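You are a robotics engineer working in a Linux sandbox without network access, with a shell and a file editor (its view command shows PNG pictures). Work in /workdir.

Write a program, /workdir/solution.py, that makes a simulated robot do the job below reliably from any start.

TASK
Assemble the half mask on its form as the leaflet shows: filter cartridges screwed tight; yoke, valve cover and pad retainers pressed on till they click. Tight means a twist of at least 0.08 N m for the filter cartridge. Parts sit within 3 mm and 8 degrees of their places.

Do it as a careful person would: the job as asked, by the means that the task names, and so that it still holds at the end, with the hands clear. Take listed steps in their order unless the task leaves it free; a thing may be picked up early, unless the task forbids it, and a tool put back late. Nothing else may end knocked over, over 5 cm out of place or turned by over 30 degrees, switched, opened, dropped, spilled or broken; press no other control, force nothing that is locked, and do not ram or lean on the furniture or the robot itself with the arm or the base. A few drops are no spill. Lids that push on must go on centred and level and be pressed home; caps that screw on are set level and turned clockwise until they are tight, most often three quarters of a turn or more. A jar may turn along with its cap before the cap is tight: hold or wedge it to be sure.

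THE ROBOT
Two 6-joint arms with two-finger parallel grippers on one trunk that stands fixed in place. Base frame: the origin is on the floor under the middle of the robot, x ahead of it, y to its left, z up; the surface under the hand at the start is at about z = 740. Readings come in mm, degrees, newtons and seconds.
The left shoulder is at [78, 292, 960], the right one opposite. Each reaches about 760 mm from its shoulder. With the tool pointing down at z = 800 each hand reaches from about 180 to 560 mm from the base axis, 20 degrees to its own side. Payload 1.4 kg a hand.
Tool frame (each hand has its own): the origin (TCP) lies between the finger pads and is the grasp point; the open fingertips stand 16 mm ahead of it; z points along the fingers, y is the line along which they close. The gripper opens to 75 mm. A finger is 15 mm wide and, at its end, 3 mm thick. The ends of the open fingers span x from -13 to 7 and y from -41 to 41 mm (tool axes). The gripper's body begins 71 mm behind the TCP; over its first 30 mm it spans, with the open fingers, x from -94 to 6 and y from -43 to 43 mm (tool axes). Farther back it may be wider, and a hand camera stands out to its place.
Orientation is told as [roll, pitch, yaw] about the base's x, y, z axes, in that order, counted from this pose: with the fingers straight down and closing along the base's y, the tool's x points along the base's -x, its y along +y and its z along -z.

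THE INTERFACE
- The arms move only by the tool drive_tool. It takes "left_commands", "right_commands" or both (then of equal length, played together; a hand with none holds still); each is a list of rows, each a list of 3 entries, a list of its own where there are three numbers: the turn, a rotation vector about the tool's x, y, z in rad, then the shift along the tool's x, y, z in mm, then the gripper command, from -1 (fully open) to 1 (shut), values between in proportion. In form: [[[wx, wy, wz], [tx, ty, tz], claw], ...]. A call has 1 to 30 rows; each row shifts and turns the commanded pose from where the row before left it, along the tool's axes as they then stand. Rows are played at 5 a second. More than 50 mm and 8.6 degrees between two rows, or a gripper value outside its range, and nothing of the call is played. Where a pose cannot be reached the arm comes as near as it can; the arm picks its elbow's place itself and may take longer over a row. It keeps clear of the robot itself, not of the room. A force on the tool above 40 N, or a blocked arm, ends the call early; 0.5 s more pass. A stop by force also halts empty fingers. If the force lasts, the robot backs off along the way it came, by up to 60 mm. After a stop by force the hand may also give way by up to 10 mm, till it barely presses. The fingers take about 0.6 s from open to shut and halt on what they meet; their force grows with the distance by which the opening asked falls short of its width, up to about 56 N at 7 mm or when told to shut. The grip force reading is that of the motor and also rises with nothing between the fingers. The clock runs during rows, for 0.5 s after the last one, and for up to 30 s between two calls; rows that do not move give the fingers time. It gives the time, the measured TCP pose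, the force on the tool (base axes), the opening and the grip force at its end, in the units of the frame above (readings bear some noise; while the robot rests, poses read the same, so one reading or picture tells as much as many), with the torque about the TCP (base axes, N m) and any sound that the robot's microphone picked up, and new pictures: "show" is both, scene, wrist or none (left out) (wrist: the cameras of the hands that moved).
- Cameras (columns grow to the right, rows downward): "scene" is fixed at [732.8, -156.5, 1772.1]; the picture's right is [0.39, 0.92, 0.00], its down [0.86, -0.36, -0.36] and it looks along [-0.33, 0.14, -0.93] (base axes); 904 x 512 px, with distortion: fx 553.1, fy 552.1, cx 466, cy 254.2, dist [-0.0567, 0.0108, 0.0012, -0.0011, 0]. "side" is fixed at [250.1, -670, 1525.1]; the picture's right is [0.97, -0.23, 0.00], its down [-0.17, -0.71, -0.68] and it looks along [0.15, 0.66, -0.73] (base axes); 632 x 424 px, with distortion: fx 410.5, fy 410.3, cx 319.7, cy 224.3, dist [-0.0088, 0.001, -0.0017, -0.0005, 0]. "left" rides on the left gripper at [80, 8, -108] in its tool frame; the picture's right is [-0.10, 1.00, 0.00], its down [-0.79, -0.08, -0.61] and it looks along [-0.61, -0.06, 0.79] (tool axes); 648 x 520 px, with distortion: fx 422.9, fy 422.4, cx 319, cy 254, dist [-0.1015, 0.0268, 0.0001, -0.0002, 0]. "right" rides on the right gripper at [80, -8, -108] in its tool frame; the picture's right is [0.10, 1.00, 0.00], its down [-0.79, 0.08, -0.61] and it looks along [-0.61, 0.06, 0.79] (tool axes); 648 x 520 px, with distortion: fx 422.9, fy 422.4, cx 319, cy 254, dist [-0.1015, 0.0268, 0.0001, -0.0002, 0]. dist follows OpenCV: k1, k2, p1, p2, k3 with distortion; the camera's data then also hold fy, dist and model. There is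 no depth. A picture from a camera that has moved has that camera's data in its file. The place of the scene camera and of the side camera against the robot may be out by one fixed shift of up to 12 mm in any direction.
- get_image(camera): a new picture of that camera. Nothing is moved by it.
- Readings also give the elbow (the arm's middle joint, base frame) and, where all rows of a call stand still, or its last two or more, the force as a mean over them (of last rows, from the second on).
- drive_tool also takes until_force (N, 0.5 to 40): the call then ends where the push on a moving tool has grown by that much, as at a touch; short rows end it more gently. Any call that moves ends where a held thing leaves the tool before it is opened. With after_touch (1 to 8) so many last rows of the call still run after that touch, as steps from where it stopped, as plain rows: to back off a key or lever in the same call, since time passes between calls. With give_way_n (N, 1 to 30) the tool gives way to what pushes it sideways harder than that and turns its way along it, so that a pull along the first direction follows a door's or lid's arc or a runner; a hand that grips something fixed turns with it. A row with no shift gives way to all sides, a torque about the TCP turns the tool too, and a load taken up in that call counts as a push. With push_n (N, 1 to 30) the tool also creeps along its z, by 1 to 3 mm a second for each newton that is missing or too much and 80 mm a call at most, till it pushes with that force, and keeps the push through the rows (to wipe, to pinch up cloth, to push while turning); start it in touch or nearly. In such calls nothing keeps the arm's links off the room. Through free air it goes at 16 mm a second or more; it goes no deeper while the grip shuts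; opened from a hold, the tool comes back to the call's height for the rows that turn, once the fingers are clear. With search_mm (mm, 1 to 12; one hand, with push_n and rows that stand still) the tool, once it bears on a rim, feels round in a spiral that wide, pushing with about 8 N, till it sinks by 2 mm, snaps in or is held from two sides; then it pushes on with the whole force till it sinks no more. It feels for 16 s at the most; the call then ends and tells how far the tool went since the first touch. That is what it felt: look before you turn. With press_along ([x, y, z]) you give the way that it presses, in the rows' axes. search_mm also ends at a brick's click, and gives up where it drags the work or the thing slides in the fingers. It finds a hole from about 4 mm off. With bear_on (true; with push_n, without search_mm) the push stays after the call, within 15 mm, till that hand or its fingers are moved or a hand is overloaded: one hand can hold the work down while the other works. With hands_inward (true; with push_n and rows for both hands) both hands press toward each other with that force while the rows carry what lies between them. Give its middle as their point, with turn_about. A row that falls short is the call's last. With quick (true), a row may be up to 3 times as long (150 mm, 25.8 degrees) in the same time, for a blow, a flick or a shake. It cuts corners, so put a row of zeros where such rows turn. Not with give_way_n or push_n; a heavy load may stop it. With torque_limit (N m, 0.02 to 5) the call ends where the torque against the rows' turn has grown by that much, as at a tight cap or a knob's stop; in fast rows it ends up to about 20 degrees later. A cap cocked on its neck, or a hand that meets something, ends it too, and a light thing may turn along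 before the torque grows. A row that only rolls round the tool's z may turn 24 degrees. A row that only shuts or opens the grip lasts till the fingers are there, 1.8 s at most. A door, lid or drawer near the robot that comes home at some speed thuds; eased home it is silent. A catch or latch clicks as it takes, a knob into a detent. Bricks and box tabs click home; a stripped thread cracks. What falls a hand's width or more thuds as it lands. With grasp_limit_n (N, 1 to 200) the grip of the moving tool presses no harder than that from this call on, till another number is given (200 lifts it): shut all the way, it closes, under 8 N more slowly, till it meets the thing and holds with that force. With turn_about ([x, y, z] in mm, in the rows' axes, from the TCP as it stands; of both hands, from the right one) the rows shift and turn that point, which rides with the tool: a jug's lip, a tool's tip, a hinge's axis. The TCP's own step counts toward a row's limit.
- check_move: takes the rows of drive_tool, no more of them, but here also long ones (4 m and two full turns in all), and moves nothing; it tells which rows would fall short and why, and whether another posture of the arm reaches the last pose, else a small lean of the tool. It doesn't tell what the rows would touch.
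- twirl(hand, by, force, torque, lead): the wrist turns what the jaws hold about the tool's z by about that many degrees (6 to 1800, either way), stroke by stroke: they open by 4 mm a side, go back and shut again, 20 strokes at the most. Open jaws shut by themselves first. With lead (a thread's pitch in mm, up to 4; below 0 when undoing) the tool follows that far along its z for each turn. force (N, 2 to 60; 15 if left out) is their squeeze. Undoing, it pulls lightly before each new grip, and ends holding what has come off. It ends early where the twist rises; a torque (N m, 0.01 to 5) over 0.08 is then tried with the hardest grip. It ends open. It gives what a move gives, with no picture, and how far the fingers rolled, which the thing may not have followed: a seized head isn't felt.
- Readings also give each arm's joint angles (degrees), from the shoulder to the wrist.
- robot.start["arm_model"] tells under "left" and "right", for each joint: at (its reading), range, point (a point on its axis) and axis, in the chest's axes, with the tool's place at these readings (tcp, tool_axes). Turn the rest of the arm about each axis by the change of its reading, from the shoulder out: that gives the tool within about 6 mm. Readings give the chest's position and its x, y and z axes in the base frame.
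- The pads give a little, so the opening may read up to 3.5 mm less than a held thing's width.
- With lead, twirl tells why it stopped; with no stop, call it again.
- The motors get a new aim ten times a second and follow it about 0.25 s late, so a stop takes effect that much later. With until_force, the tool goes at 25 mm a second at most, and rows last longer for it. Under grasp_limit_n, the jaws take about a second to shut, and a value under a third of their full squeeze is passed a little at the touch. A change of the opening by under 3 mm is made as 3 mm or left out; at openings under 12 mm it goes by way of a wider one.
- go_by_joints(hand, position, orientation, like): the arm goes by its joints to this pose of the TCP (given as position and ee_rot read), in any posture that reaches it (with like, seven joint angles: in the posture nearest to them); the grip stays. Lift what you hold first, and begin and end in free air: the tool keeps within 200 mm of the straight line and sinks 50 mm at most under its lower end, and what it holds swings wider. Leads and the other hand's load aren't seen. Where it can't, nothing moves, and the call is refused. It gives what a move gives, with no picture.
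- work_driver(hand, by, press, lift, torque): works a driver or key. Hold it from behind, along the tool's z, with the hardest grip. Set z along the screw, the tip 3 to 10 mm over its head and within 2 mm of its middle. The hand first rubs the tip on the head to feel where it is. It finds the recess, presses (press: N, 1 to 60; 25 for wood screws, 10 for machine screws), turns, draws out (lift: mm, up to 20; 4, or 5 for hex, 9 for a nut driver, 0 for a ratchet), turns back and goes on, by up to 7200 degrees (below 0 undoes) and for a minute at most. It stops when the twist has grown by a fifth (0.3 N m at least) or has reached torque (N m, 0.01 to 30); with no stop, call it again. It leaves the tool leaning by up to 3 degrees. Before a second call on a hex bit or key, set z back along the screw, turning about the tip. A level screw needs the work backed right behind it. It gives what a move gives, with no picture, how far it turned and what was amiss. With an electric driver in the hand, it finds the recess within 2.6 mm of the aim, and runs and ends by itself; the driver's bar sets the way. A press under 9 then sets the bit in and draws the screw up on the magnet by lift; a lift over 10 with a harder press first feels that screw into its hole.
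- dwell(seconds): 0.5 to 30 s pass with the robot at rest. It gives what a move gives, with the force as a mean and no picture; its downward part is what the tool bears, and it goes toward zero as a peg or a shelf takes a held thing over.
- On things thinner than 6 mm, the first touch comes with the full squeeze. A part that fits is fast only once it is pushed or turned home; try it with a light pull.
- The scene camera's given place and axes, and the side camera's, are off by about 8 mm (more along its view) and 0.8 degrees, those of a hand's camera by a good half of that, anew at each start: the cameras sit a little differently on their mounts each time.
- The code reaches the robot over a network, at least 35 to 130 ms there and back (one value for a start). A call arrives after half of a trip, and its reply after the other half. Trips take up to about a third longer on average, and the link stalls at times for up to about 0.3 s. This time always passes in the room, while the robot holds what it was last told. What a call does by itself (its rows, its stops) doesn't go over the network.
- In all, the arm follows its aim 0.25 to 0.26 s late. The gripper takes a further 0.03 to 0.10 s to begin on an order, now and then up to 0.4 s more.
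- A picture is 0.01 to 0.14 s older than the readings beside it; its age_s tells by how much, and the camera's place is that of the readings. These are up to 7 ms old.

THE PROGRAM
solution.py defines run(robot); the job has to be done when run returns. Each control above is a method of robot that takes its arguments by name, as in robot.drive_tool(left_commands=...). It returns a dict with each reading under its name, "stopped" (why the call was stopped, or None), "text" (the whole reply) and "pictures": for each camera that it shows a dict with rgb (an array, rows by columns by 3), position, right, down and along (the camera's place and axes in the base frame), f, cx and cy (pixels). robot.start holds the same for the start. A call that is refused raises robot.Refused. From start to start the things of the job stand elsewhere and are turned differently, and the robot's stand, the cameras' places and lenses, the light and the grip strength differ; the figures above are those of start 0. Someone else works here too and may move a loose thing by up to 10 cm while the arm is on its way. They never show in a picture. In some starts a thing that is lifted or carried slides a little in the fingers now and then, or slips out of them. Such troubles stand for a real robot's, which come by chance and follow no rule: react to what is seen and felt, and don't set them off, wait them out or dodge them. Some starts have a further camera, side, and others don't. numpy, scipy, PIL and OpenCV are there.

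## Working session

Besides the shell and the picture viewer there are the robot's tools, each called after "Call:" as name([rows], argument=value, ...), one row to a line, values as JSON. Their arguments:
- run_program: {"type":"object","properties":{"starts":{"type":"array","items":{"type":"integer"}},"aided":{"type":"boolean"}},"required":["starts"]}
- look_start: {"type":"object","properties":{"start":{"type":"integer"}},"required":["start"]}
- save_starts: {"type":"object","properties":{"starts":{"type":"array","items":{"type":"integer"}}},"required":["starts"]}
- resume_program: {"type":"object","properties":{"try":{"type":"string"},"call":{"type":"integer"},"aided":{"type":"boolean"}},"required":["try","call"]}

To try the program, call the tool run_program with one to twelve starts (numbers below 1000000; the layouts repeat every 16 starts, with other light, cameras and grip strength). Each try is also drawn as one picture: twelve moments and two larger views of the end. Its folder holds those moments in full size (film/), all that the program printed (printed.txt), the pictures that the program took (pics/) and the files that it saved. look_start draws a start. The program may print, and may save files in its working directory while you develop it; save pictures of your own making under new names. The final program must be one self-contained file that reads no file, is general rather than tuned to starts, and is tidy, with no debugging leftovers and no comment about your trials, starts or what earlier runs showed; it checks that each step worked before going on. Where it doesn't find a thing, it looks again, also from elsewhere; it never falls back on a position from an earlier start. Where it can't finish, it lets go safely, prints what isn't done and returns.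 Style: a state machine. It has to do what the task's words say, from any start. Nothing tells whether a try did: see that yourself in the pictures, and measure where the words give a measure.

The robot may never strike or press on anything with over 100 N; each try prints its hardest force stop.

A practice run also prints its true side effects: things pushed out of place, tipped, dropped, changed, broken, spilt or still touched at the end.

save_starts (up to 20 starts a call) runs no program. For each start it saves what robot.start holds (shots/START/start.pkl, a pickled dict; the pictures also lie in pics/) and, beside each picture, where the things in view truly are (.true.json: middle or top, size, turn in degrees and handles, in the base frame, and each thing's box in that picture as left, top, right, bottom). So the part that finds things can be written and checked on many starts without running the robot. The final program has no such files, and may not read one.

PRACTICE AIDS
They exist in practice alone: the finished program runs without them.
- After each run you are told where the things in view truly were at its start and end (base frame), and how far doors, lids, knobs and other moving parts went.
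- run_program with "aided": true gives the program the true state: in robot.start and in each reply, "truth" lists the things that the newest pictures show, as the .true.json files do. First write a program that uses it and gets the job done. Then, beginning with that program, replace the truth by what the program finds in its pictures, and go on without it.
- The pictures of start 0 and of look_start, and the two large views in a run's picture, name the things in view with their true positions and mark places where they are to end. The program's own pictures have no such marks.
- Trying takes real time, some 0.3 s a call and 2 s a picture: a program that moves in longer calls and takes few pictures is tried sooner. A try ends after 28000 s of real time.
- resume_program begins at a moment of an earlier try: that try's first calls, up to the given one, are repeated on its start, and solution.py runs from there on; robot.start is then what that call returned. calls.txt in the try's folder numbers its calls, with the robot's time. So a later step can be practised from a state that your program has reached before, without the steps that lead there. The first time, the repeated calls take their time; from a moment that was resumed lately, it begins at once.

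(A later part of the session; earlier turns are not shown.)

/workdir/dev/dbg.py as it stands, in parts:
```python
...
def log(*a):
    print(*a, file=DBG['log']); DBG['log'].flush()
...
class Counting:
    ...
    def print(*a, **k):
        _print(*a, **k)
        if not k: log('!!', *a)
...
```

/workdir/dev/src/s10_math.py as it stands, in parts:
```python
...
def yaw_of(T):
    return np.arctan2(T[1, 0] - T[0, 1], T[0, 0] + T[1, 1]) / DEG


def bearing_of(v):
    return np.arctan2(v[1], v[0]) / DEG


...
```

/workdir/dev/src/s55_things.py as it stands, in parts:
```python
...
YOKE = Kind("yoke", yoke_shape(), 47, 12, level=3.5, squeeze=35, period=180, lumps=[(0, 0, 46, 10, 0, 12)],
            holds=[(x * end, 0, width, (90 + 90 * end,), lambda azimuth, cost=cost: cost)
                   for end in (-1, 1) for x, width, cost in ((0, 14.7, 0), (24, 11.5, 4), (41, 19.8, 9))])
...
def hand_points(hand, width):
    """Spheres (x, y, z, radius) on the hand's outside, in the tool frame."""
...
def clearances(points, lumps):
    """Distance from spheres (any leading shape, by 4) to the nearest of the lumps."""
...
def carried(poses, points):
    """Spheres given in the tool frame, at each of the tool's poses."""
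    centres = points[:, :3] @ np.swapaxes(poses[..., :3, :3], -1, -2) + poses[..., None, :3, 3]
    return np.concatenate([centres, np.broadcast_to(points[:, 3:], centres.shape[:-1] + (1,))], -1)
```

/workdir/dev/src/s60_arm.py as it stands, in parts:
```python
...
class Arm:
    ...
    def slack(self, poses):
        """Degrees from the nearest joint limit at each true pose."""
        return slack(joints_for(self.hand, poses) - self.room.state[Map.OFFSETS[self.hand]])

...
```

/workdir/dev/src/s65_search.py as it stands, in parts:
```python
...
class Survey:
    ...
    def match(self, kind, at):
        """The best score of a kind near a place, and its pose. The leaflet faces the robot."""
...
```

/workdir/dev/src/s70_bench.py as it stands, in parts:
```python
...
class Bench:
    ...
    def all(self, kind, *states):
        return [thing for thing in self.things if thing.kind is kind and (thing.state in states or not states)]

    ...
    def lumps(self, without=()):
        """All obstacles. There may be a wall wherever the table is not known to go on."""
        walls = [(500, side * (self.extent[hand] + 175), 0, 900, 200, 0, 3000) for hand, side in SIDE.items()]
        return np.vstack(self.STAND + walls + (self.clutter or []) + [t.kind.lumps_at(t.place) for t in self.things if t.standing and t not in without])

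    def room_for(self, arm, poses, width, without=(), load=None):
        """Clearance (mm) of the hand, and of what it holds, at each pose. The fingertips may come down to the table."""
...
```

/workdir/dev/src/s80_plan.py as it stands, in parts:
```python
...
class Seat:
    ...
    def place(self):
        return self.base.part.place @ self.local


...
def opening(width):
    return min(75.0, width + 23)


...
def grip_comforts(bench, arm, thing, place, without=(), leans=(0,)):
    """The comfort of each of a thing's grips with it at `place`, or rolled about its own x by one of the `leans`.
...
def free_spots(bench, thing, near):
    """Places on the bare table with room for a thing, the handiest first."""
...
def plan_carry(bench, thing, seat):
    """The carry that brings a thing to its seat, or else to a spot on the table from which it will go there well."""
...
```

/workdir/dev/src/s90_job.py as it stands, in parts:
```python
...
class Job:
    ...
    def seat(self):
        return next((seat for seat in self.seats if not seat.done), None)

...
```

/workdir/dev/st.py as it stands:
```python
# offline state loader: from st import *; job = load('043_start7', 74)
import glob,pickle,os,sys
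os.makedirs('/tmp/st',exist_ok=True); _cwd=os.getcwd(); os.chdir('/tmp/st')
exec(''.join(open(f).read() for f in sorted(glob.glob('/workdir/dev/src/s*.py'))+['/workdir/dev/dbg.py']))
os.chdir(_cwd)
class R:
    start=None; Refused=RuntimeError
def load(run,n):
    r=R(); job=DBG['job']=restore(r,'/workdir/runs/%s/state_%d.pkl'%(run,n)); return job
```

Call:
run_program(starts=[144,145,146,147,148,150,152,153,154,156,157,159], aided=true)

```text
start 144: the program ran to its end; ended at 1212 s after 759 calls; force stops 0; side effects: none; picture: runs/059_start144/film.png
truly, at the start (base frame, mm): mask facepiece middle [589.0, 153.0, 773.0], turned -89.0 degrees; inlet valve middle [447.0, 154.0, 748.0], turned 134.0 degrees; inlet valve middle [475.0, 327.0, 748.0], turned -105.0 degrees; outlet valve middle [601.0, 334.0, 748.0], turned -16.0 degrees; dust pad middle [479.0, -238.0, 745.0], turned -161.0 degrees; dust pad middle [655.0, -242.0, 745.0], turned -25.0 degrees; valve cover middle [478.0, 404.0, 752.0], turned -105.0 degrees; strap yoke middle [436.0, 254.0, 746.0], turned 157.0 degrees; filter cartridge middle [302.0, 35.0, 758.0], turned 129.0 degrees; pad retainer middle [370.0, -371.0, 747.0], turned -13.0 degrees; filter cartridge middle [318.0, -79.0, 758.0], turned 15.0 degrees; pad retainer middle [554.0, -184.0, 747.0], turned 179.0 degrees
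truly, at the end (base frame, mm): mask facepiece middle [554.0, -20.0, 783.0], turned -90.0 degrees; inlet valve middle [556.0, -60.0, 820.0], turned 107.0 degrees; inlet valve middle [555.0, 19.0, 820.0], turned -140.0 degrees; outlet valve middle [514.0, -20.0, 820.0], turned -55.0 degrees; dust pad middle [556.0, 19.0, 844.0], turned -133.0 degrees; dust pad middle [556.0, -60.0, 844.0], turned -6.0 degrees; valve cover middle [514.0, -20.0, 821.0], turned -155.0 degrees; strap yoke middle [595.0, -20.0, 808.0], turned 89.0 degrees; filter cartridge middle [556.0, 20.0, 826.0], turned -72.0 degrees; pad retainer middle [555.0, -60.0, 845.0], turned 22.0 degrees; filter cartridge middle [555.0, -60.0, 826.0], turned 159.0 degrees; pad retainer middle [556.0, 20.0, 845.0], turned -161.0 degrees; yellow wedge middle [493.0, -609.0, 753.0], turned 180.0 degrees
PRESS: the yoke did not click home

start 145: the program ran to its end; ended at 1355 s after 827 calls; force stops 0; side effects: none; picture: runs/059_start145/film.png
truly, at the start (base frame, mm): mask facepiece middle [506.0, 289.0, 773.0], turned -43.0 degrees; inlet valve middle [543.0, 38.0, 748.0], turned -155.0 degrees; inlet valve middle [643.0, -25.0, 748.0], turned -124.0 degrees; outlet valve middle [573.0, 127.0, 748.0], turned -45.0 degrees; dust pad middle [560.0, -311.0, 745.0], turned -152.0 degrees; dust pad middle [270.0, -260.0, 745.0], turned -14.0 degrees; valve cover middle [272.0, 78.0, 752.0], turned -111.0 degrees; strap yoke middle [624.0, 222.0, 746.0], turned -95.0 degrees; filter cartridge middle [457.0, -241.0, 758.0], turned -162.0 degrees; pad retainer middle [462.0, -346.0, 747.0], turned 83.0 degrees; filter cartridge middle [359.0, -166.0, 758.0], turned -68.0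 degrees; pad retainer middle [465.0, -464.0, 747.0], turned -10.0 degrees
truly, at the end (base frame, mm): mask facepiece middle [554.0, -120.0, 783.0], turned -91.0 degrees; inlet valve middle [555.0, -160.0, 820.0], turned 180.0 degrees; inlet valve middle [558.0, -81.0, 820.0], turned -102.0 degrees; outlet valve middle [514.0, -119.0, 820.0], turned -70.0 degrees; dust pad middle [557.0, -80.0, 844.0], turned -121.0 degrees; dust pad middle [555.0, -160.0, 844.0], turned 69.0 degrees; valve cover middle [514.0, -119.0, 821.0], turned -151.0 degrees; strap yoke middle [595.0, -121.0, 808.0], turned -91.0 degrees; filter cartridge middle [557.0, -80.0, 826.0], turned 7.0 degrees; pad retainer middle [555.0, -160.0, 845.0], turned 103.0 degrees; filter cartridge middle [555.0, -160.0, 826.0], turned 92.0 degrees; pad retainer middle [557.0, -80.0, 845.0], turned 30.0 degrees

start 146: the program ran to its end; ended at 1367 s after 843 calls; force stops 0; side effects: none; picture: runs/059_start146/film.png
truly, at the start (base frame, mm): mask facepiece middle [633.0, 300.0, 773.0], turned 149.0 degrees; inlet valve middle [327.0, 161.0, 748.0], turned -161.0 degrees; inlet valve middle [446.0, 60.0, 748.0], turned 131.0 degrees; outlet valve middle [335.0, -32.0, 748.0], turned -93.0 degrees; dust pad middle [288.0, -360.0, 745.0], turned -158.0 degrees; dust pad middle [359.0, -157.0, 745.0], turned -48.0 degrees; valve cover middle [373.0, 268.0, 752.0], turned 112.0 degrees; strap yoke middle [429.0, -10.0, 746.0], turned -168.0 degrees; filter cartridge middle [326.0, -487.0, 758.0], turned -140.0 degrees; pad retainer middle [625.0, -466.0, 747.0], turned -179.0 degrees; filter cartridge middle [360.0, -580.0, 758.0], turned -178.0 degrees; pad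 retainer middle [575.0, -328.0, 747.0], turned 55.0 degrees
truly, at the end (base frame, mm): mask facepiece middle [554.0, -120.0, 783.0], turned -90.0 degrees; inlet valve middle [556.0, -160.0, 820.0], turned 131.0 degrees; inlet valve middle [556.0, -81.0, 820.0], turned 111.0 degrees; outlet valve middle [515.0, -120.0, 820.0], turned -119.0 degrees; dust pad middle [556.0, -160.0, 844.0], turned -85.0 degrees; dust pad middle [557.0, -81.0, 844.0], turned -52.0 degrees; valve cover middle [514.0, -120.0, 821.0], turned 23.0 degrees; strap yoke middle [595.0, -121.0, 808.0], turned -91.0 degrees; filter cartridge middle [556.0, -160.0, 826.0], turned 84.0 degrees; pad retainer middle [556.0, -160.0, 845.0], turned -144.0 degrees; filter cartridge middle [557.0, -80.0, 826.0], turned 71.0 degrees; pad retainer middle [557.0, -80.0, 845.0], turned 78.0 degrees

start 147: the program ran to its end; ended at 1433 s after 892 calls; force stops 0; side effects: none; picture: runs/059_start147/film.png
truly, at the start (base frame, mm): mask facepiece middle [572.0, 56.0, 773.0], turned -156.0 degrees; inlet valve middle [638.0, 265.0, 748.0], turned 142.0 degrees; inlet valve middle [495.0, -227.0, 748.0], turned 132.0 degrees; outlet valve middle [521.0, 258.0, 748.0], turned 155.0 degrees; dust pad middle [389.0, -171.0, 745.0], turned -22.0 degrees; dust pad middle [330.0, -295.0, 745.0], turned -136.0 degrees; valve cover middle [322.0, 153.0, 752.0], turned 65.0 degrees; strap yoke middle [683.0, 183.0, 746.0], turned -162.0 degrees; filter cartridge middle [571.0, -432.0, 758.0], turned -112.0 degrees; pad retainer middle [513.0, -299.0, 747.0], turned 121.0 degrees; filter cartridge middle [368.0, -75.0, 758.0], turned -174.0 degrees; pad retainer middle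 [729.0, -427.0, 747.0], turned -69.0 degrees; yellow wedge middle [493.0, -709.0, 753.0], turned 180.0 degrees
truly, at the end (base frame, mm): mask facepiece middle [554.0, -120.0, 783.0], turned -91.0 degrees; inlet valve middle [556.0, -160.0, 820.0], turned 74.0 degrees; inlet valve middle [558.0, -80.0, 820.0], turned -125.0 degrees; outlet valve middle [515.0, -119.0, 820.0], turned 119.0 degrees; dust pad middle [558.0, -80.0, 844.0], turned -12.0 degrees; dust pad middle [555.0, -160.0, 844.0], turned -121.0 degrees; valve cover middle [514.0, -119.0, 821.0], turned 26.0 degrees; strap yoke middle [595.0, -121.0, 808.0], turned 89.0 degrees; filter cartridge middle [557.0, -80.0, 826.0], turned 108.0 degrees; pad retainer middle [557.0, -80.0, 845.0], turned 137.0 degrees; filter cartridge middle [555.0, -160.0, 826.0], turned -33.0 degrees; pad retainer middle [555.0, -160.0, 845.0], turned -44.0 degrees
FETCH: the cartridge is not where it was

start 148: the program ran to its end; ended at 1449 s after 914 calls; force stops 0; side effects: none; picture: runs/059_start148/film.png
truly, at the start (base frame, mm): mask facepiece middle [514.0, 200.0, 773.0], turned 164.0 degrees; inlet valve middle [670.0, 222.0, 748.0], turned -19.0 degrees; inlet valve middle [364.0, 174.0, 748.0], turned -176.0 degrees; outlet valve middle [526.0, 342.0, 748.0], turned 57.0 degrees; dust pad middle [352.0, 17.0, 745.0], turned -83.0 degrees; dust pad middle [501.0, -179.0, 745.0], turned 177.0 degrees; valve cover middle [579.0, 382.0, 752.0], turned 178.0 degrees; strap yoke middle [757.0, 355.0, 746.0], turned -67.0 degrees; filter cartridge middle [432.0, 52.0, 758.0], turned -171.0 degrees; pad retainer middle [492.0, -420.0, 747.0], turned 139.0 degrees; filter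 cartridge middle [407.0, -175.0, 758.0], turned -44.0 degrees; pad retainer middle [774.0, -307.0, 747.0], turned 93.0 degrees
truly, at the end (base frame, mm): mask facepiece middle [554.0, -20.0, 783.0], turned -89.0 degrees; inlet valve middle [557.0, -60.0, 820.0], turned -41.0 degrees; outlet valve middle [515.0, -21.0, 820.0], turned 10.0 degrees; dust pad middle [556.0, 19.0, 844.0], turned -60.0 degrees; dust pad middle [558.0, -60.0, 844.0], turned -166.0 degrees; valve cover middle [514.0, -21.0, 821.0], turned 129.0 degrees; strap yoke middle [595.0, -20.0, 808.0], turned -90.0 degrees; filter cartridge middle [557.0, -60.0, 826.0], turned 4.0 degrees; pad retainer middle [556.0, 20.0, 845.0], turned 180.0 degrees; filter cartridge middle [556.0, 20.0, 826.0], turned 151.0 degrees; pad retainer middle [557.0, -60.0, 845.0], turned 113.0 degrees; yellow wedge middle [493.0, -609.0, 753.0], turned 180.0 degrees

start 150: the program ran to its end; ended at 326 s after 131 calls; force stops 0; side effects: none; picture: runs/059_start150/film.png
truly, at the start (base frame, mm): mask facepiece middle [584.0, 98.0, 773.0], turned -93.0 degrees; inlet valve middle [474.0, 23.0, 748.0], turned 118.0 degrees; inlet valve middle [416.0, 12.0, 748.0], turned -50.0 degrees; outlet valve middle [517.0, 232.0, 748.0], turned 135.0 degrees; dust pad middle [379.0, -85.0, 745.0], turned 36.0 degrees; dust pad middle [336.0, -224.0, 745.0], turned -86.0 degrees; valve cover middle [344.0, -3.0, 752.0], turned 90.0 degrees; strap yoke middle [325.0, 112.0, 746.0], turned -60.0 degrees; filter cartridge middle [470.0, -255.0, 758.0], turned -6.0 degrees; pad retainer middle [241.0, -309.0, 747.0], turned 74.0 degrees; filter cartridge middle [478.0, -375.0, 758.0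], turned 152.0 degrees; pad retainer middle [597.0, -337.0, 747.0], turned 102.0 degrees
truly, at the end (base frame, mm): mask facepiece middle [554.0, -120.0, 783.0], turned -90.0 degrees; inlet valve middle [474.0, 23.0, 748.0], turned 118.0 degrees; inlet valve middle [416.0, 12.0, 748.0], turned -50.0 degrees; outlet valve middle [517.0, 232.0, 748.0], turned 135.0 degrees; dust pad middle [379.0, -85.0, 745.0], turned 36.0 degrees; dust pad middle [336.0, -224.0, 745.0], turned -86.0 degrees; valve cover middle [344.0, -3.0, 752.0], turned 90.0 degrees; strap yoke middle [325.0, 112.0, 746.0], turned -60.0 degrees; filter cartridge middle [470.0, -255.0, 758.0], turned -6.0 degrees; pad retainer middle [241.0, -309.0, 747.0], turned 74.0 degrees; filter cartridge middle [478.0, -375.0, 758.0], turned 152.0 degrees; pad retainer middle [597.0, -337.0, 747.0], turned 102.0 degrees
DRAG: the yoke is out of reach
DRAG: the yoke is out of reach
DRAG: the yoke is out of reach
DRAG: the yoke is out of reach
DRAG: the yoke is out of reach
DRAG: the yoke is out of reach
DRAG: the yoke is out of reach
DRAG: the yoke is out of reach
DRAG: the yoke is out of reach

start 152: the program ran to its end; ended at 1531 s after 1018 calls; force stops 0; side effects: none; picture: runs/059_start152/film.png
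truly, at the start (base frame, mm): mask facepiece middle [717.0, 336.0, 773.0], turned 65.0 degrees; inlet valve middle [597.0, 337.0, 748.0], turned 170.0 degrees; inlet valve middle [557.0, -199.0, 748.0], turned -86.0 degrees; outlet valve middle [520.0, 314.0, 748.0], turned 155.0 degrees; dust pad middle [486.0, -162.0, 745.0], turned -86.0 degrees; dust pad middle [337.0, -211.0, 745.0], turned 47.0 degrees; valve cover middle [532.0, 428.0, 752.0], turned -58.0 degrees; strap yoke middle [228.0, 97.0, 746.0], turned -140.0 degrees; filter cartridge middle [392.0, -98.0, 758.0], turned -154.0 degrees; pad retainer middle [418.0, -362.0, 747.0], turned 50.0 degrees; filter cartridge middle [375.0, -3.0, 758.0], turned -35.0 degrees; pad retainer middle [716.0, -327.0, 747.0], turned -121.0 degrees; yellow wedge middle [493.0, -609.0, 753.0], turned 180.0 degrees; red wedge middle [590.0, -609.0, 753.0], turned 0.0 degrees; red wedge middle [475.0, -722.0, 753.0], turned -3.0 degrees
truly, at the end (base frame, mm): mask facepiece middle [554.0, -20.0, 783.0], turned -91.0 degrees; inlet valve middle [557.0, 20.0, 820.0], turned 134.0 degrees; inlet valve middle [556.0, -59.0, 820.0], turned -72.0 degrees; outlet valve middle [514.0, -19.0, 820.0], turned 121.0 degrees; dust pad middle [556.0, -61.0, 844.0], turned -82.0 degrees; dust pad middle [558.0, 20.0, 844.0], turned 78.0 degrees; valve cover middle [514.0, -19.0, 821.0], turned -108.0 degrees; strap yoke middle [595.0, -21.0, 808.0], turned 89.0 degrees; filter cartridge middle [556.0, -60.0, 826.0], turned 0.0 degrees; pad retainer middle [557.0, 20.0, 845.0], turned 117.0 degrees; filter cartridge middle [557.0, 20.0, 826.0], turned 119.0 degrees; pad retainer middle [556.0, -60.0, 845.0], turned -96.0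 degrees; yellow wedge middle [493.0, -609.0, 753.0], turned 180.0 degrees
The retainer is not on its seat.

start 153: the program ran to its end; ended at 1273 s after 772 calls; force stops 0; side effects: none; picture: runs/059_start153/film.png
truly, at the start (base frame, mm): mask facepiece middle [576.0, 127.0, 773.0], turned -68.0 degrees; inlet valve middle [415.0, 144.0, 748.0], turned -125.0 degrees; inlet valve middle [480.0, 15.0, 748.0], turned -25.0 degrees; outlet valve middle [540.0, 243.0, 748.0], turned -43.0 degrees; dust pad middle [637.0, -426.0, 745.0], turned -122.0 degrees; dust pad middle [410.0, -184.0, 745.0], turned -63.0 degrees; valve cover middle [451.0, 266.0, 752.0], turned 53.0 degrees; strap yoke middle [569.0, 324.0, 746.0], turned 25.0 degrees; filter cartridge middle [345.0, -32.0, 758.0], turned 30.0 degrees; pad retainer middle [612.0, -332.0, 747.0], turned -14.0 degrees; filter cartridge middle [461.0, -284.0, 758.0], turned 167.0 degrees; pad retainer middle [501.0, -478.0, 747.0], turned 121.0 degrees; yellow wedge middle [493.0, -709.0, 753.0], turned 180.0 degrees
truly, at the end (base frame, mm): mask facepiece middle [554.0, -121.0, 783.0], turned -90.0 degrees; inlet valve middle [556.0, -161.0, 820.0], turned -159.0 degrees; inlet valve middle [557.0, -81.0, 820.0], turned -39.0 degrees; outlet valve middle [514.0, -121.0, 820.0], turned -75.0 degrees; dust pad middle [557.0, -161.0, 844.0], turned -86.0 degrees; dust pad middle [557.0, -82.0, 844.0], turned -63.0 degrees; valve cover middle [514.0, -120.0, 821.0], turned 19.0 degrees; strap yoke middle [595.0, -121.0, 808.0], turned -90.0 degrees; filter cartridge middle [556.0, -161.0, 826.0], turned 175.0 degrees; pad retainer middle [556.0, -161.0, 845.0], turned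 -4.0 degrees; filter cartridge middle [557.0, -81.0, 826.0], turned 7.0 degrees; pad retainer middle [557.0, -81.0, 845.0], turned 161.0 degrees

start 154: the program ran to its end; ended at 1520 s after 1007 calls; force stops 0; side effects: none; picture: runs/059_start154/film.png
truly, at the start (base frame, mm): mask facepiece middle [548.0, 155.0, 773.0], turned 33.0 degrees; inlet valve middle [468.0, 276.0, 748.0], turned -82.0 degrees; inlet valve middle [350.0, -117.0, 748.0], turned 149.0 degrees; outlet valve middle [413.0, 226.0, 748.0], turned -16.0 degrees; dust pad middle [664.0, -327.0, 745.0], turned -9.0 degrees; dust pad middle [437.0, -296.0, 745.0], turned 98.0 degrees; valve cover middle [333.0, 145.0, 752.0], turned -115.0 degrees; strap yoke middle [623.0, 300.0, 746.0], turned -36.0 degrees; filter cartridge middle [438.0, -179.0, 758.0], turned -155.0 degrees; pad retainer middle [431.0, -397.0, 747.0], turned 144.0 degrees; filter cartridge middle [438.0, -76.0, 758.0], turned 24.0 degrees; pad retainer middle [451.0, -537.0, 747.0], turned 179.0 degrees; yellow wedge middle [493.0, -659.0, 753.0], turned 180.0 degrees
truly, at the end (base frame, mm): mask facepiece middle [554.0, -70.0, 783.0], turned -91.0 degrees; inlet valve middle [556.0, -110.0, 820.0], turned -146.0 degrees; inlet valve middle [557.0, -31.0, 820.0], turned 145.0 degrees; outlet valve middle [515.0, -70.0, 820.0], turned -44.0 degrees; dust pad middle [556.0, -110.0, 844.0], turned 12.0 degrees; dust pad middle [557.0, -31.0, 844.0], turned 132.0 degrees; valve cover middle [514.0, -70.0, 821.0], turned -151.0 degrees; strap yoke middle [595.0, -71.0, 808.0], turned -90.0 degrees; filter cartridge middle [557.0, -30.0, 826.0], turned 30.0 degrees; pad retainer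 middle [556.0, -110.0, 845.0], turned 179.0 degrees; filter cartridge middle [556.0, -110.0, 826.0], turned -155.0 degrees; pad retainer middle [557.0, -30.0, 845.0], turned -131.0 degrees; yellow wedge middle [493.0, -659.0, 753.0], turned 180.0 degrees
OFFER: the retainer does not come to rest over its seat

start 156: the program ran to its end; ended at 1232 s after 789 calls; force stops 0; side effects: none; picture: runs/059_start156/film.png
truly, at the start (base frame, mm): mask facepiece middle [552.0, 253.0, 773.0], turned -40.0 degrees; inlet valve middle [388.0, 46.0, 748.0], turned 1.0 degrees; inlet valve middle [426.0, -7.0, 748.0], turned 156.0 degrees; outlet valve middle [329.0, 108.0, 748.0], turned 18.0 degrees; dust pad middle [688.0, -478.0, 745.0], turned -120.0 degrees; dust pad middle [654.0, -345.0, 745.0], turned -113.0 degrees; valve cover middle [462.0, 119.0, 752.0], turned -8.0 degrees; strap yoke middle [604.0, 414.0, 746.0], turned -9.0 degrees; filter cartridge middle [606.0, -200.0, 758.0], turned 12.0 degrees; pad retainer middle [501.0, -189.0, 747.0], turned -158.0 degrees; filter cartridge middle [309.0, -245.0, 758.0], turned -3.0 degrees; pad retainer middle [573.0, -333.0, 747.0], turned -176.0 degrees; yellow wedge middle [493.0, -609.0, 753.0], turned 180.0 degrees; red wedge middle [475.0, -722.0, 753.0], turned -3.0 degrees; red wedge middle [590.0, -609.0, 753.0], turned 0.0 degrees
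truly, at the end (base frame, mm): mask facepiece middle [554.0, -20.0, 783.0], turned -91.0 degrees; inlet valve middle [557.0, 19.0, 820.0], turned 9.0 degrees; inlet valve middle [556.0, -60.0, 820.0], turned 157.0 degrees; outlet valve middle [515.0, -19.0, 820.0], turned -6.0 degrees; dust pad middle [555.0, -60.0, 844.0], turned -75.0 degrees; dust pad middle [557.0, 19.0, 844.0], turned -75.0 degrees; valve cover middle [514.0, -19.0, 821.0], turned -10.0 degrees; strap yoke middle [595.0, -21.0, 808.0], turned -91.0 degrees; filter cartridge middle [557.0, 20.0, 826.0], turned -145.0 degrees; pad retainer middle [556.0, -60.0, 845.0], turned -152.0 degrees; filter cartridge middle [556.0, -60.0, 826.0], turned 149.0 degrees; pad retainer middle [557.0, 20.0, 845.0], turned -145.0 degrees; yellow wedge middle [493.0, -609.0, 753.0], turned 180.0 degrees

start 157: the program ran to its end; ended at 1416 s after 897 calls; force stops 0; side effects: none; picture: runs/059_start157/film.png
truly, at the start (base frame, mm): mask facepiece middle [603.0, 138.0, 773.0], turned 111.0 degrees; inlet valve middle [397.0, 166.0, 748.0], turned -103.0 degrees; inlet valve middle [299.0, 114.0, 748.0], turned 46.0 degrees; outlet valve middle [570.0, 252.0, 748.0], turned 147.0 degrees; dust pad middle [366.0, -353.0, 745.0], turned -71.0 degrees; dust pad middle [470.0, -385.0, 745.0], turned 20.0 degrees; valve cover middle [501.0, 351.0, 752.0], turned -121.0 degrees; strap yoke middle [463.0, 45.0, 746.0], turned -118.0 degrees; filter cartridge middle [465.0, -238.0, 758.0], turned -53.0 degrees; pad retainer middle [308.0, -182.0, 747.0], turned 152.0 degrees; filter cartridge middle [375.0, -34.0, 758.0], turned 165.0 degrees; pad retainer middle [624.0, -316.0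, 747.0], turned 80.0 degrees
truly, at the end (base frame, mm): mask facepiece middle [554.0, -70.0, 783.0], turned -91.0 degrees; inlet valve middle [555.0, -111.0, 820.0], turned -149.0 degrees; inlet valve middle [557.0, -31.0, 820.0], turned 15.0 degrees; outlet valve middle [514.0, -69.0, 820.0], turned 86.0 degrees; dust pad middle [556.0, -110.0, 844.0], turned -35.0 degrees; dust pad middle [557.0, -31.0, 844.0], turned 64.0 degrees; valve cover middle [514.0, -69.0, 821.0], turned -167.0 degrees; strap yoke middle [595.0, -71.0, 808.0], turned -91.0 degrees; filter cartridge middle [557.0, -30.0, 826.0], turned 145.0 degrees; pad retainer middle [555.0, -110.0, 845.0], turned 147.0 degrees; filter cartridge middle [555.0, -110.0, 826.0], turned -52.0 degrees; pad retainer middle [557.0, -30.0, 845.0], turned 104.0 degrees; yellow wedge middle [493.0, -659.0, 753.0], turned 180.0 degrees
OFFER: the outlet valve does not go on
FETCH: the inlet valve is not where it was

start 159: the program ran to its end; ended at 1577 s after 1008 calls; force stops 0; side effects: none; picture: runs/059_start159/film.png
truly, at the start (base frame, mm): mask facepiece middle [318.0, -46.0, 773.0], turned 35.0 degrees; inlet valve middle [733.0, 323.0, 748.0], turned -65.0 degrees; inlet valve middle [470.0, 241.0, 748.0], turned 160.0 degrees; outlet valve middle [496.0, 116.0, 748.0], turned -102.0 degrees; dust pad middle [503.0, -476.0, 745.0], turned -107.0 degrees; dust pad middle [619.0, -178.0, 745.0], turned -67.0 degrees; valve cover middle [678.0, 16.0, 752.0], turned 29.0 degrees; strap yoke middle [370.0, 209.0, 746.0], turned 169.0 degrees; filter cartridge middle [744.0, -292.0, 758.0], turned -34.0 degrees; pad retainer middle [479.0, -184.0, 747.0], turned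 -32.0 degrees; filter cartridge middle [379.0, -254.0, 758.0], turned -136.0 degrees; pad retainer middle [415.0, -356.0, 747.0], turned -65.0 degrees; yellow wedge middle [493.0, -609.0, 753.0], turned 180.0 degrees; red wedge middle [475.0, -722.0, 753.0], turned -3.0 degrees; red wedge middle [590.0, -609.0, 753.0], turned 0.0 degrees
truly, at the end (base frame, mm): mask facepiece middle [554.0, -20.0, 783.0], turned -90.0 degrees; inlet valve middle [555.0, -60.0, 820.0], turned -125.0 degrees; inlet valve middle [556.0, 20.0, 820.0], turned 145.0 degrees; outlet valve middle [514.0, -20.0, 820.0], turned -122.0 degrees; dust pad middle [557.0, 21.0, 844.0], turned 6.0 degrees; dust pad middle [555.0, -60.0, 844.0], turned -51.0 degrees; valve cover middle [514.0, -20.0, 821.0], turned 21.0 degrees; strap yoke middle [595.0, -20.0, 808.0], turned 92.0 degrees; filter cartridge middle [555.0, -60.0, 826.0], turned 151.0 degrees; pad retainer middle [556.0, 20.0, 845.0], turned -22.0 degrees; filter cartridge middle [556.0, 20.0, 826.0], turned 71.0 degrees; pad retainer middle [555.0, -60.0, 845.0], turned -25.0 degrees; yellow wedge middle [493.0, -609.0, 753.0], turned 180.0 degrees
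```

```bash
cd /workdir/dev; grep -m1 -B3 "DRAG yoke" /workdir/runs/059_start150/log.txt | cut -c1-120; grep "things" /workdir/runs/059_start150/log.txt | sed -n '2p;3p' | cut -c1-400; grep -h "plan yoke" /workdir/runs/0{52_start118,58_start134,49_start102}/log.txt; cat > y1.py <<'E'
from st import *
import re
run='059_start150'
n=[int(m.group(1)) for l in open('/workdir/runs/%s/log.txt'%run) if (m:=re.match(r'== c(\d+) .*DRAG yoke',l))][0]
job=load(run,n); b=job.bench; th=b.all(YOKE)[0]; kind=YOKE
print(th.state,th.place[:3,3],yaw_of(th.place),b.extent,[c[:2] for c in b.clutter if np.hypot(c[0]-325,c[1]-112)<200])
for arm in b.arms.values():
    P=th.place@kind.grips
    sl=arm.slack(P); ok=sl>-3
    if not ok.any(): continue
    rm=np.full(len(P),-99.)
    for w in np.unique(kind.widths):
        s=ok&(kind.widths==w)
        if s.any(): rm[s]=b.room_for(arm,P[s],opening(w),[th])
    k=np.argsort(-np.minimum(sl-2,1.5*(rm-3)))[:4]
    for i in k:
        pts=hand_points(arm.hand,opening(kind.widths[i])); sp=carried(P[i],pts); c=clearances(sp,b.lumps([th])); j=c.argmin()
        print(arm.hand,'tilt',kind.tilts[i],'w',kind.widths[i],'az %.0f'%bearing_of(P[i][:3,2]),'slack %.1f room %.1f'%(sl[i],rm[i]), 'nearest pt',pts[j],sp[j].round())
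    print(grip_comforts(b,arm,th,th.place).max())
print(plan_carry(b,th,job.seat).score, free_spots(b,th,job.seat.place[:2,3]))
E
python y1.py
```

```text
    v013 see facepiece OK s 0.75 n 607 sur 1.1 at [ 559.9 -110.2  749.7] 1.9 drift [-0.1 -0.6  0.2]
   measure facepiece [-0.52  0.9   0.93]
== c74 t146 wall 168 cpu 23 CHOOSE yoke left | masfac:554,-120,783/-90/0 lea:833,-218,873/-98/0
== c74 t146 wall 168 cpu 24 DRAG yoke left | masfac:554,-120,783/-90/0 lea:833,-218,873/-98/0
  things form fix 560,-111 | leafle fix 743,-193 | facepi loo 588,107 | yoke loo 764,-333 | outlet loo 519,238 | inlet  loo 420,20 | inlet  loo 478,32 | valve  loo 348,3 | cartri loo 488,-368 | dust p loo 343,-216 | retain loo 251,-303 | cartri loo 477,-245 | dust p loo 384,-78 | retain loo 606,-326 clutter 0
  things form fix 560,-111 | leafle fix 744,-193 | facepi fix 559,-110 | yoke loo 765,-333 | outlet loo 516,238 | inlet  loo 418,18 | inlet  loo 477,31 | valve  loo 347,1 | cartri loo 490,-370 | dust p loo 343,-218 | retain loo 251,-306 | cartri loo 478,-247 | dust p loo 383,-81 | retain loo 608,-327 clutter 0
  plan yoke [329.38 118.36] 10.7 right tilt 26.0 w 14.7 spot None
  plan yoke [328.07 121.55] 10.5 right tilt 29 w 14.7 loose 0 spot None
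  plan yoke [321.3  116.84] 10.6 right tilt 26.0 w 14.7 spot None
loose [ 765.47 -333.49  739.38] 152.0 {'left': np.float64(500.0), 'right': np.float64(760.0)} []
right tilt 55.0 w 19.8 az -28 slack 13.5 room 0.0 nearest pt [ -6.4  -21.26  16.     0.  ] [ 725. -336.  756.    0.]
right tilt 56.0 w 19.8 az -28 slack 14.7 room 0.0 nearest pt [ -6.4  -21.26  16.     0.  ] [ 725. -336.  757.    0.]
right tilt 54.0 w 19.8 az -28 slack 12.2 room 0.0 nearest pt [ -6.4  -21.26  16.     0.  ] [ 725. -336.  756.    0.]
right tilt 53.0 w 19.8 az -28 slack 10.8 room 0.0 nearest pt [ -6.4  -21.26  16.     0.  ] [ 725. -336.  756.    0.]
-99.0
-99.0 [(np.int64(380), np.int64(150), np.float64(739.378359530785)), (np.int64(455), np.int64(150), np.float64(739.378359530785)), (np.int64(380), np.int64(240), np.float64(739.378359530785)), (np.int64(280), np.int64(-120), np.float64(739.378359530785)), (np.int64(280), np.int64(90), np.float64(739.378359530785)), (np.int64(305), np.int64(210), np.float64(739.378359530785)), (np.int64(380), np.int64(-330), np.float64(739.378359530785)), (np.int64(405), np.int64(330), np.float64(739.378359530785)), (np.int64(480), np.int64(330), np.float64(739.378359530785)), (np.int64(330), np.int64(300), np.float64(739.378359530785))]
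```

```bash
cd /workdir/dev; ls; wc -l src/*; cat build.sh
```

```text
P.json
aik.py
arg.txt
bak
base.py
build.sh
cal2.py
cal3.py
calib.py
cfg.py
cfg2.py
cfg3.py
cfg4.py
cfg5.py
d1.py
d2.py
d3.py
dbg.py
dbg_v1.py
drop.py
drop2.py
dv.py
dv2.py
e1.py
e2.py
e3.py
e4.py
e5.py
hand.pkl
hl.sh
kin.py
lg.sh
mont.py
mot0.py
mot1.py
off.py
p1.py
pl.py
sag.pkl
shapes_dev.py
src
src_v1
st.py
sub.py
sv.py
t1.py
t10.py
t11.py
t12.py
t13.py
t14.py
t2.py
t20.py
t3.py
t4.py
t5.py
t6.py
t7.py
t8.py
t9.py
tr.py
vv.py
x0.py
x1.py
x10.py
x11.py
x12.py
x13.py
x14.py
x15.py
x16.py
x2.py
x3.py
x4.py
x5.py
x6.py
x7.py
x8.py
x9.py
xlib.py
y1.py
y2.py
y3.py
y4.py
y5.py
    85 src/s10_math.py
   129 src/s20_shape.py
   159 src/s25_parts.py
   187 src/s30_fit.py
    54 src/s40_kinematics.py
    77 src/s50_map.py
   133 src/s55_things.py
   270 src/s60_arm.py
   166 src/s65_search.py
   348 src/s70_bench.py
   210 src/s80_plan.py
   430 src/s90_job.py
  2248 total
#!/bin/bash
# usage: build.sh extra.py ...   (concatenates src + extras)
cd /workdir/dev; cat src/s*.py "$@" > ../solution.py; python -c "import ast;ast.parse(open('/workdir/solution.py').read())"
```

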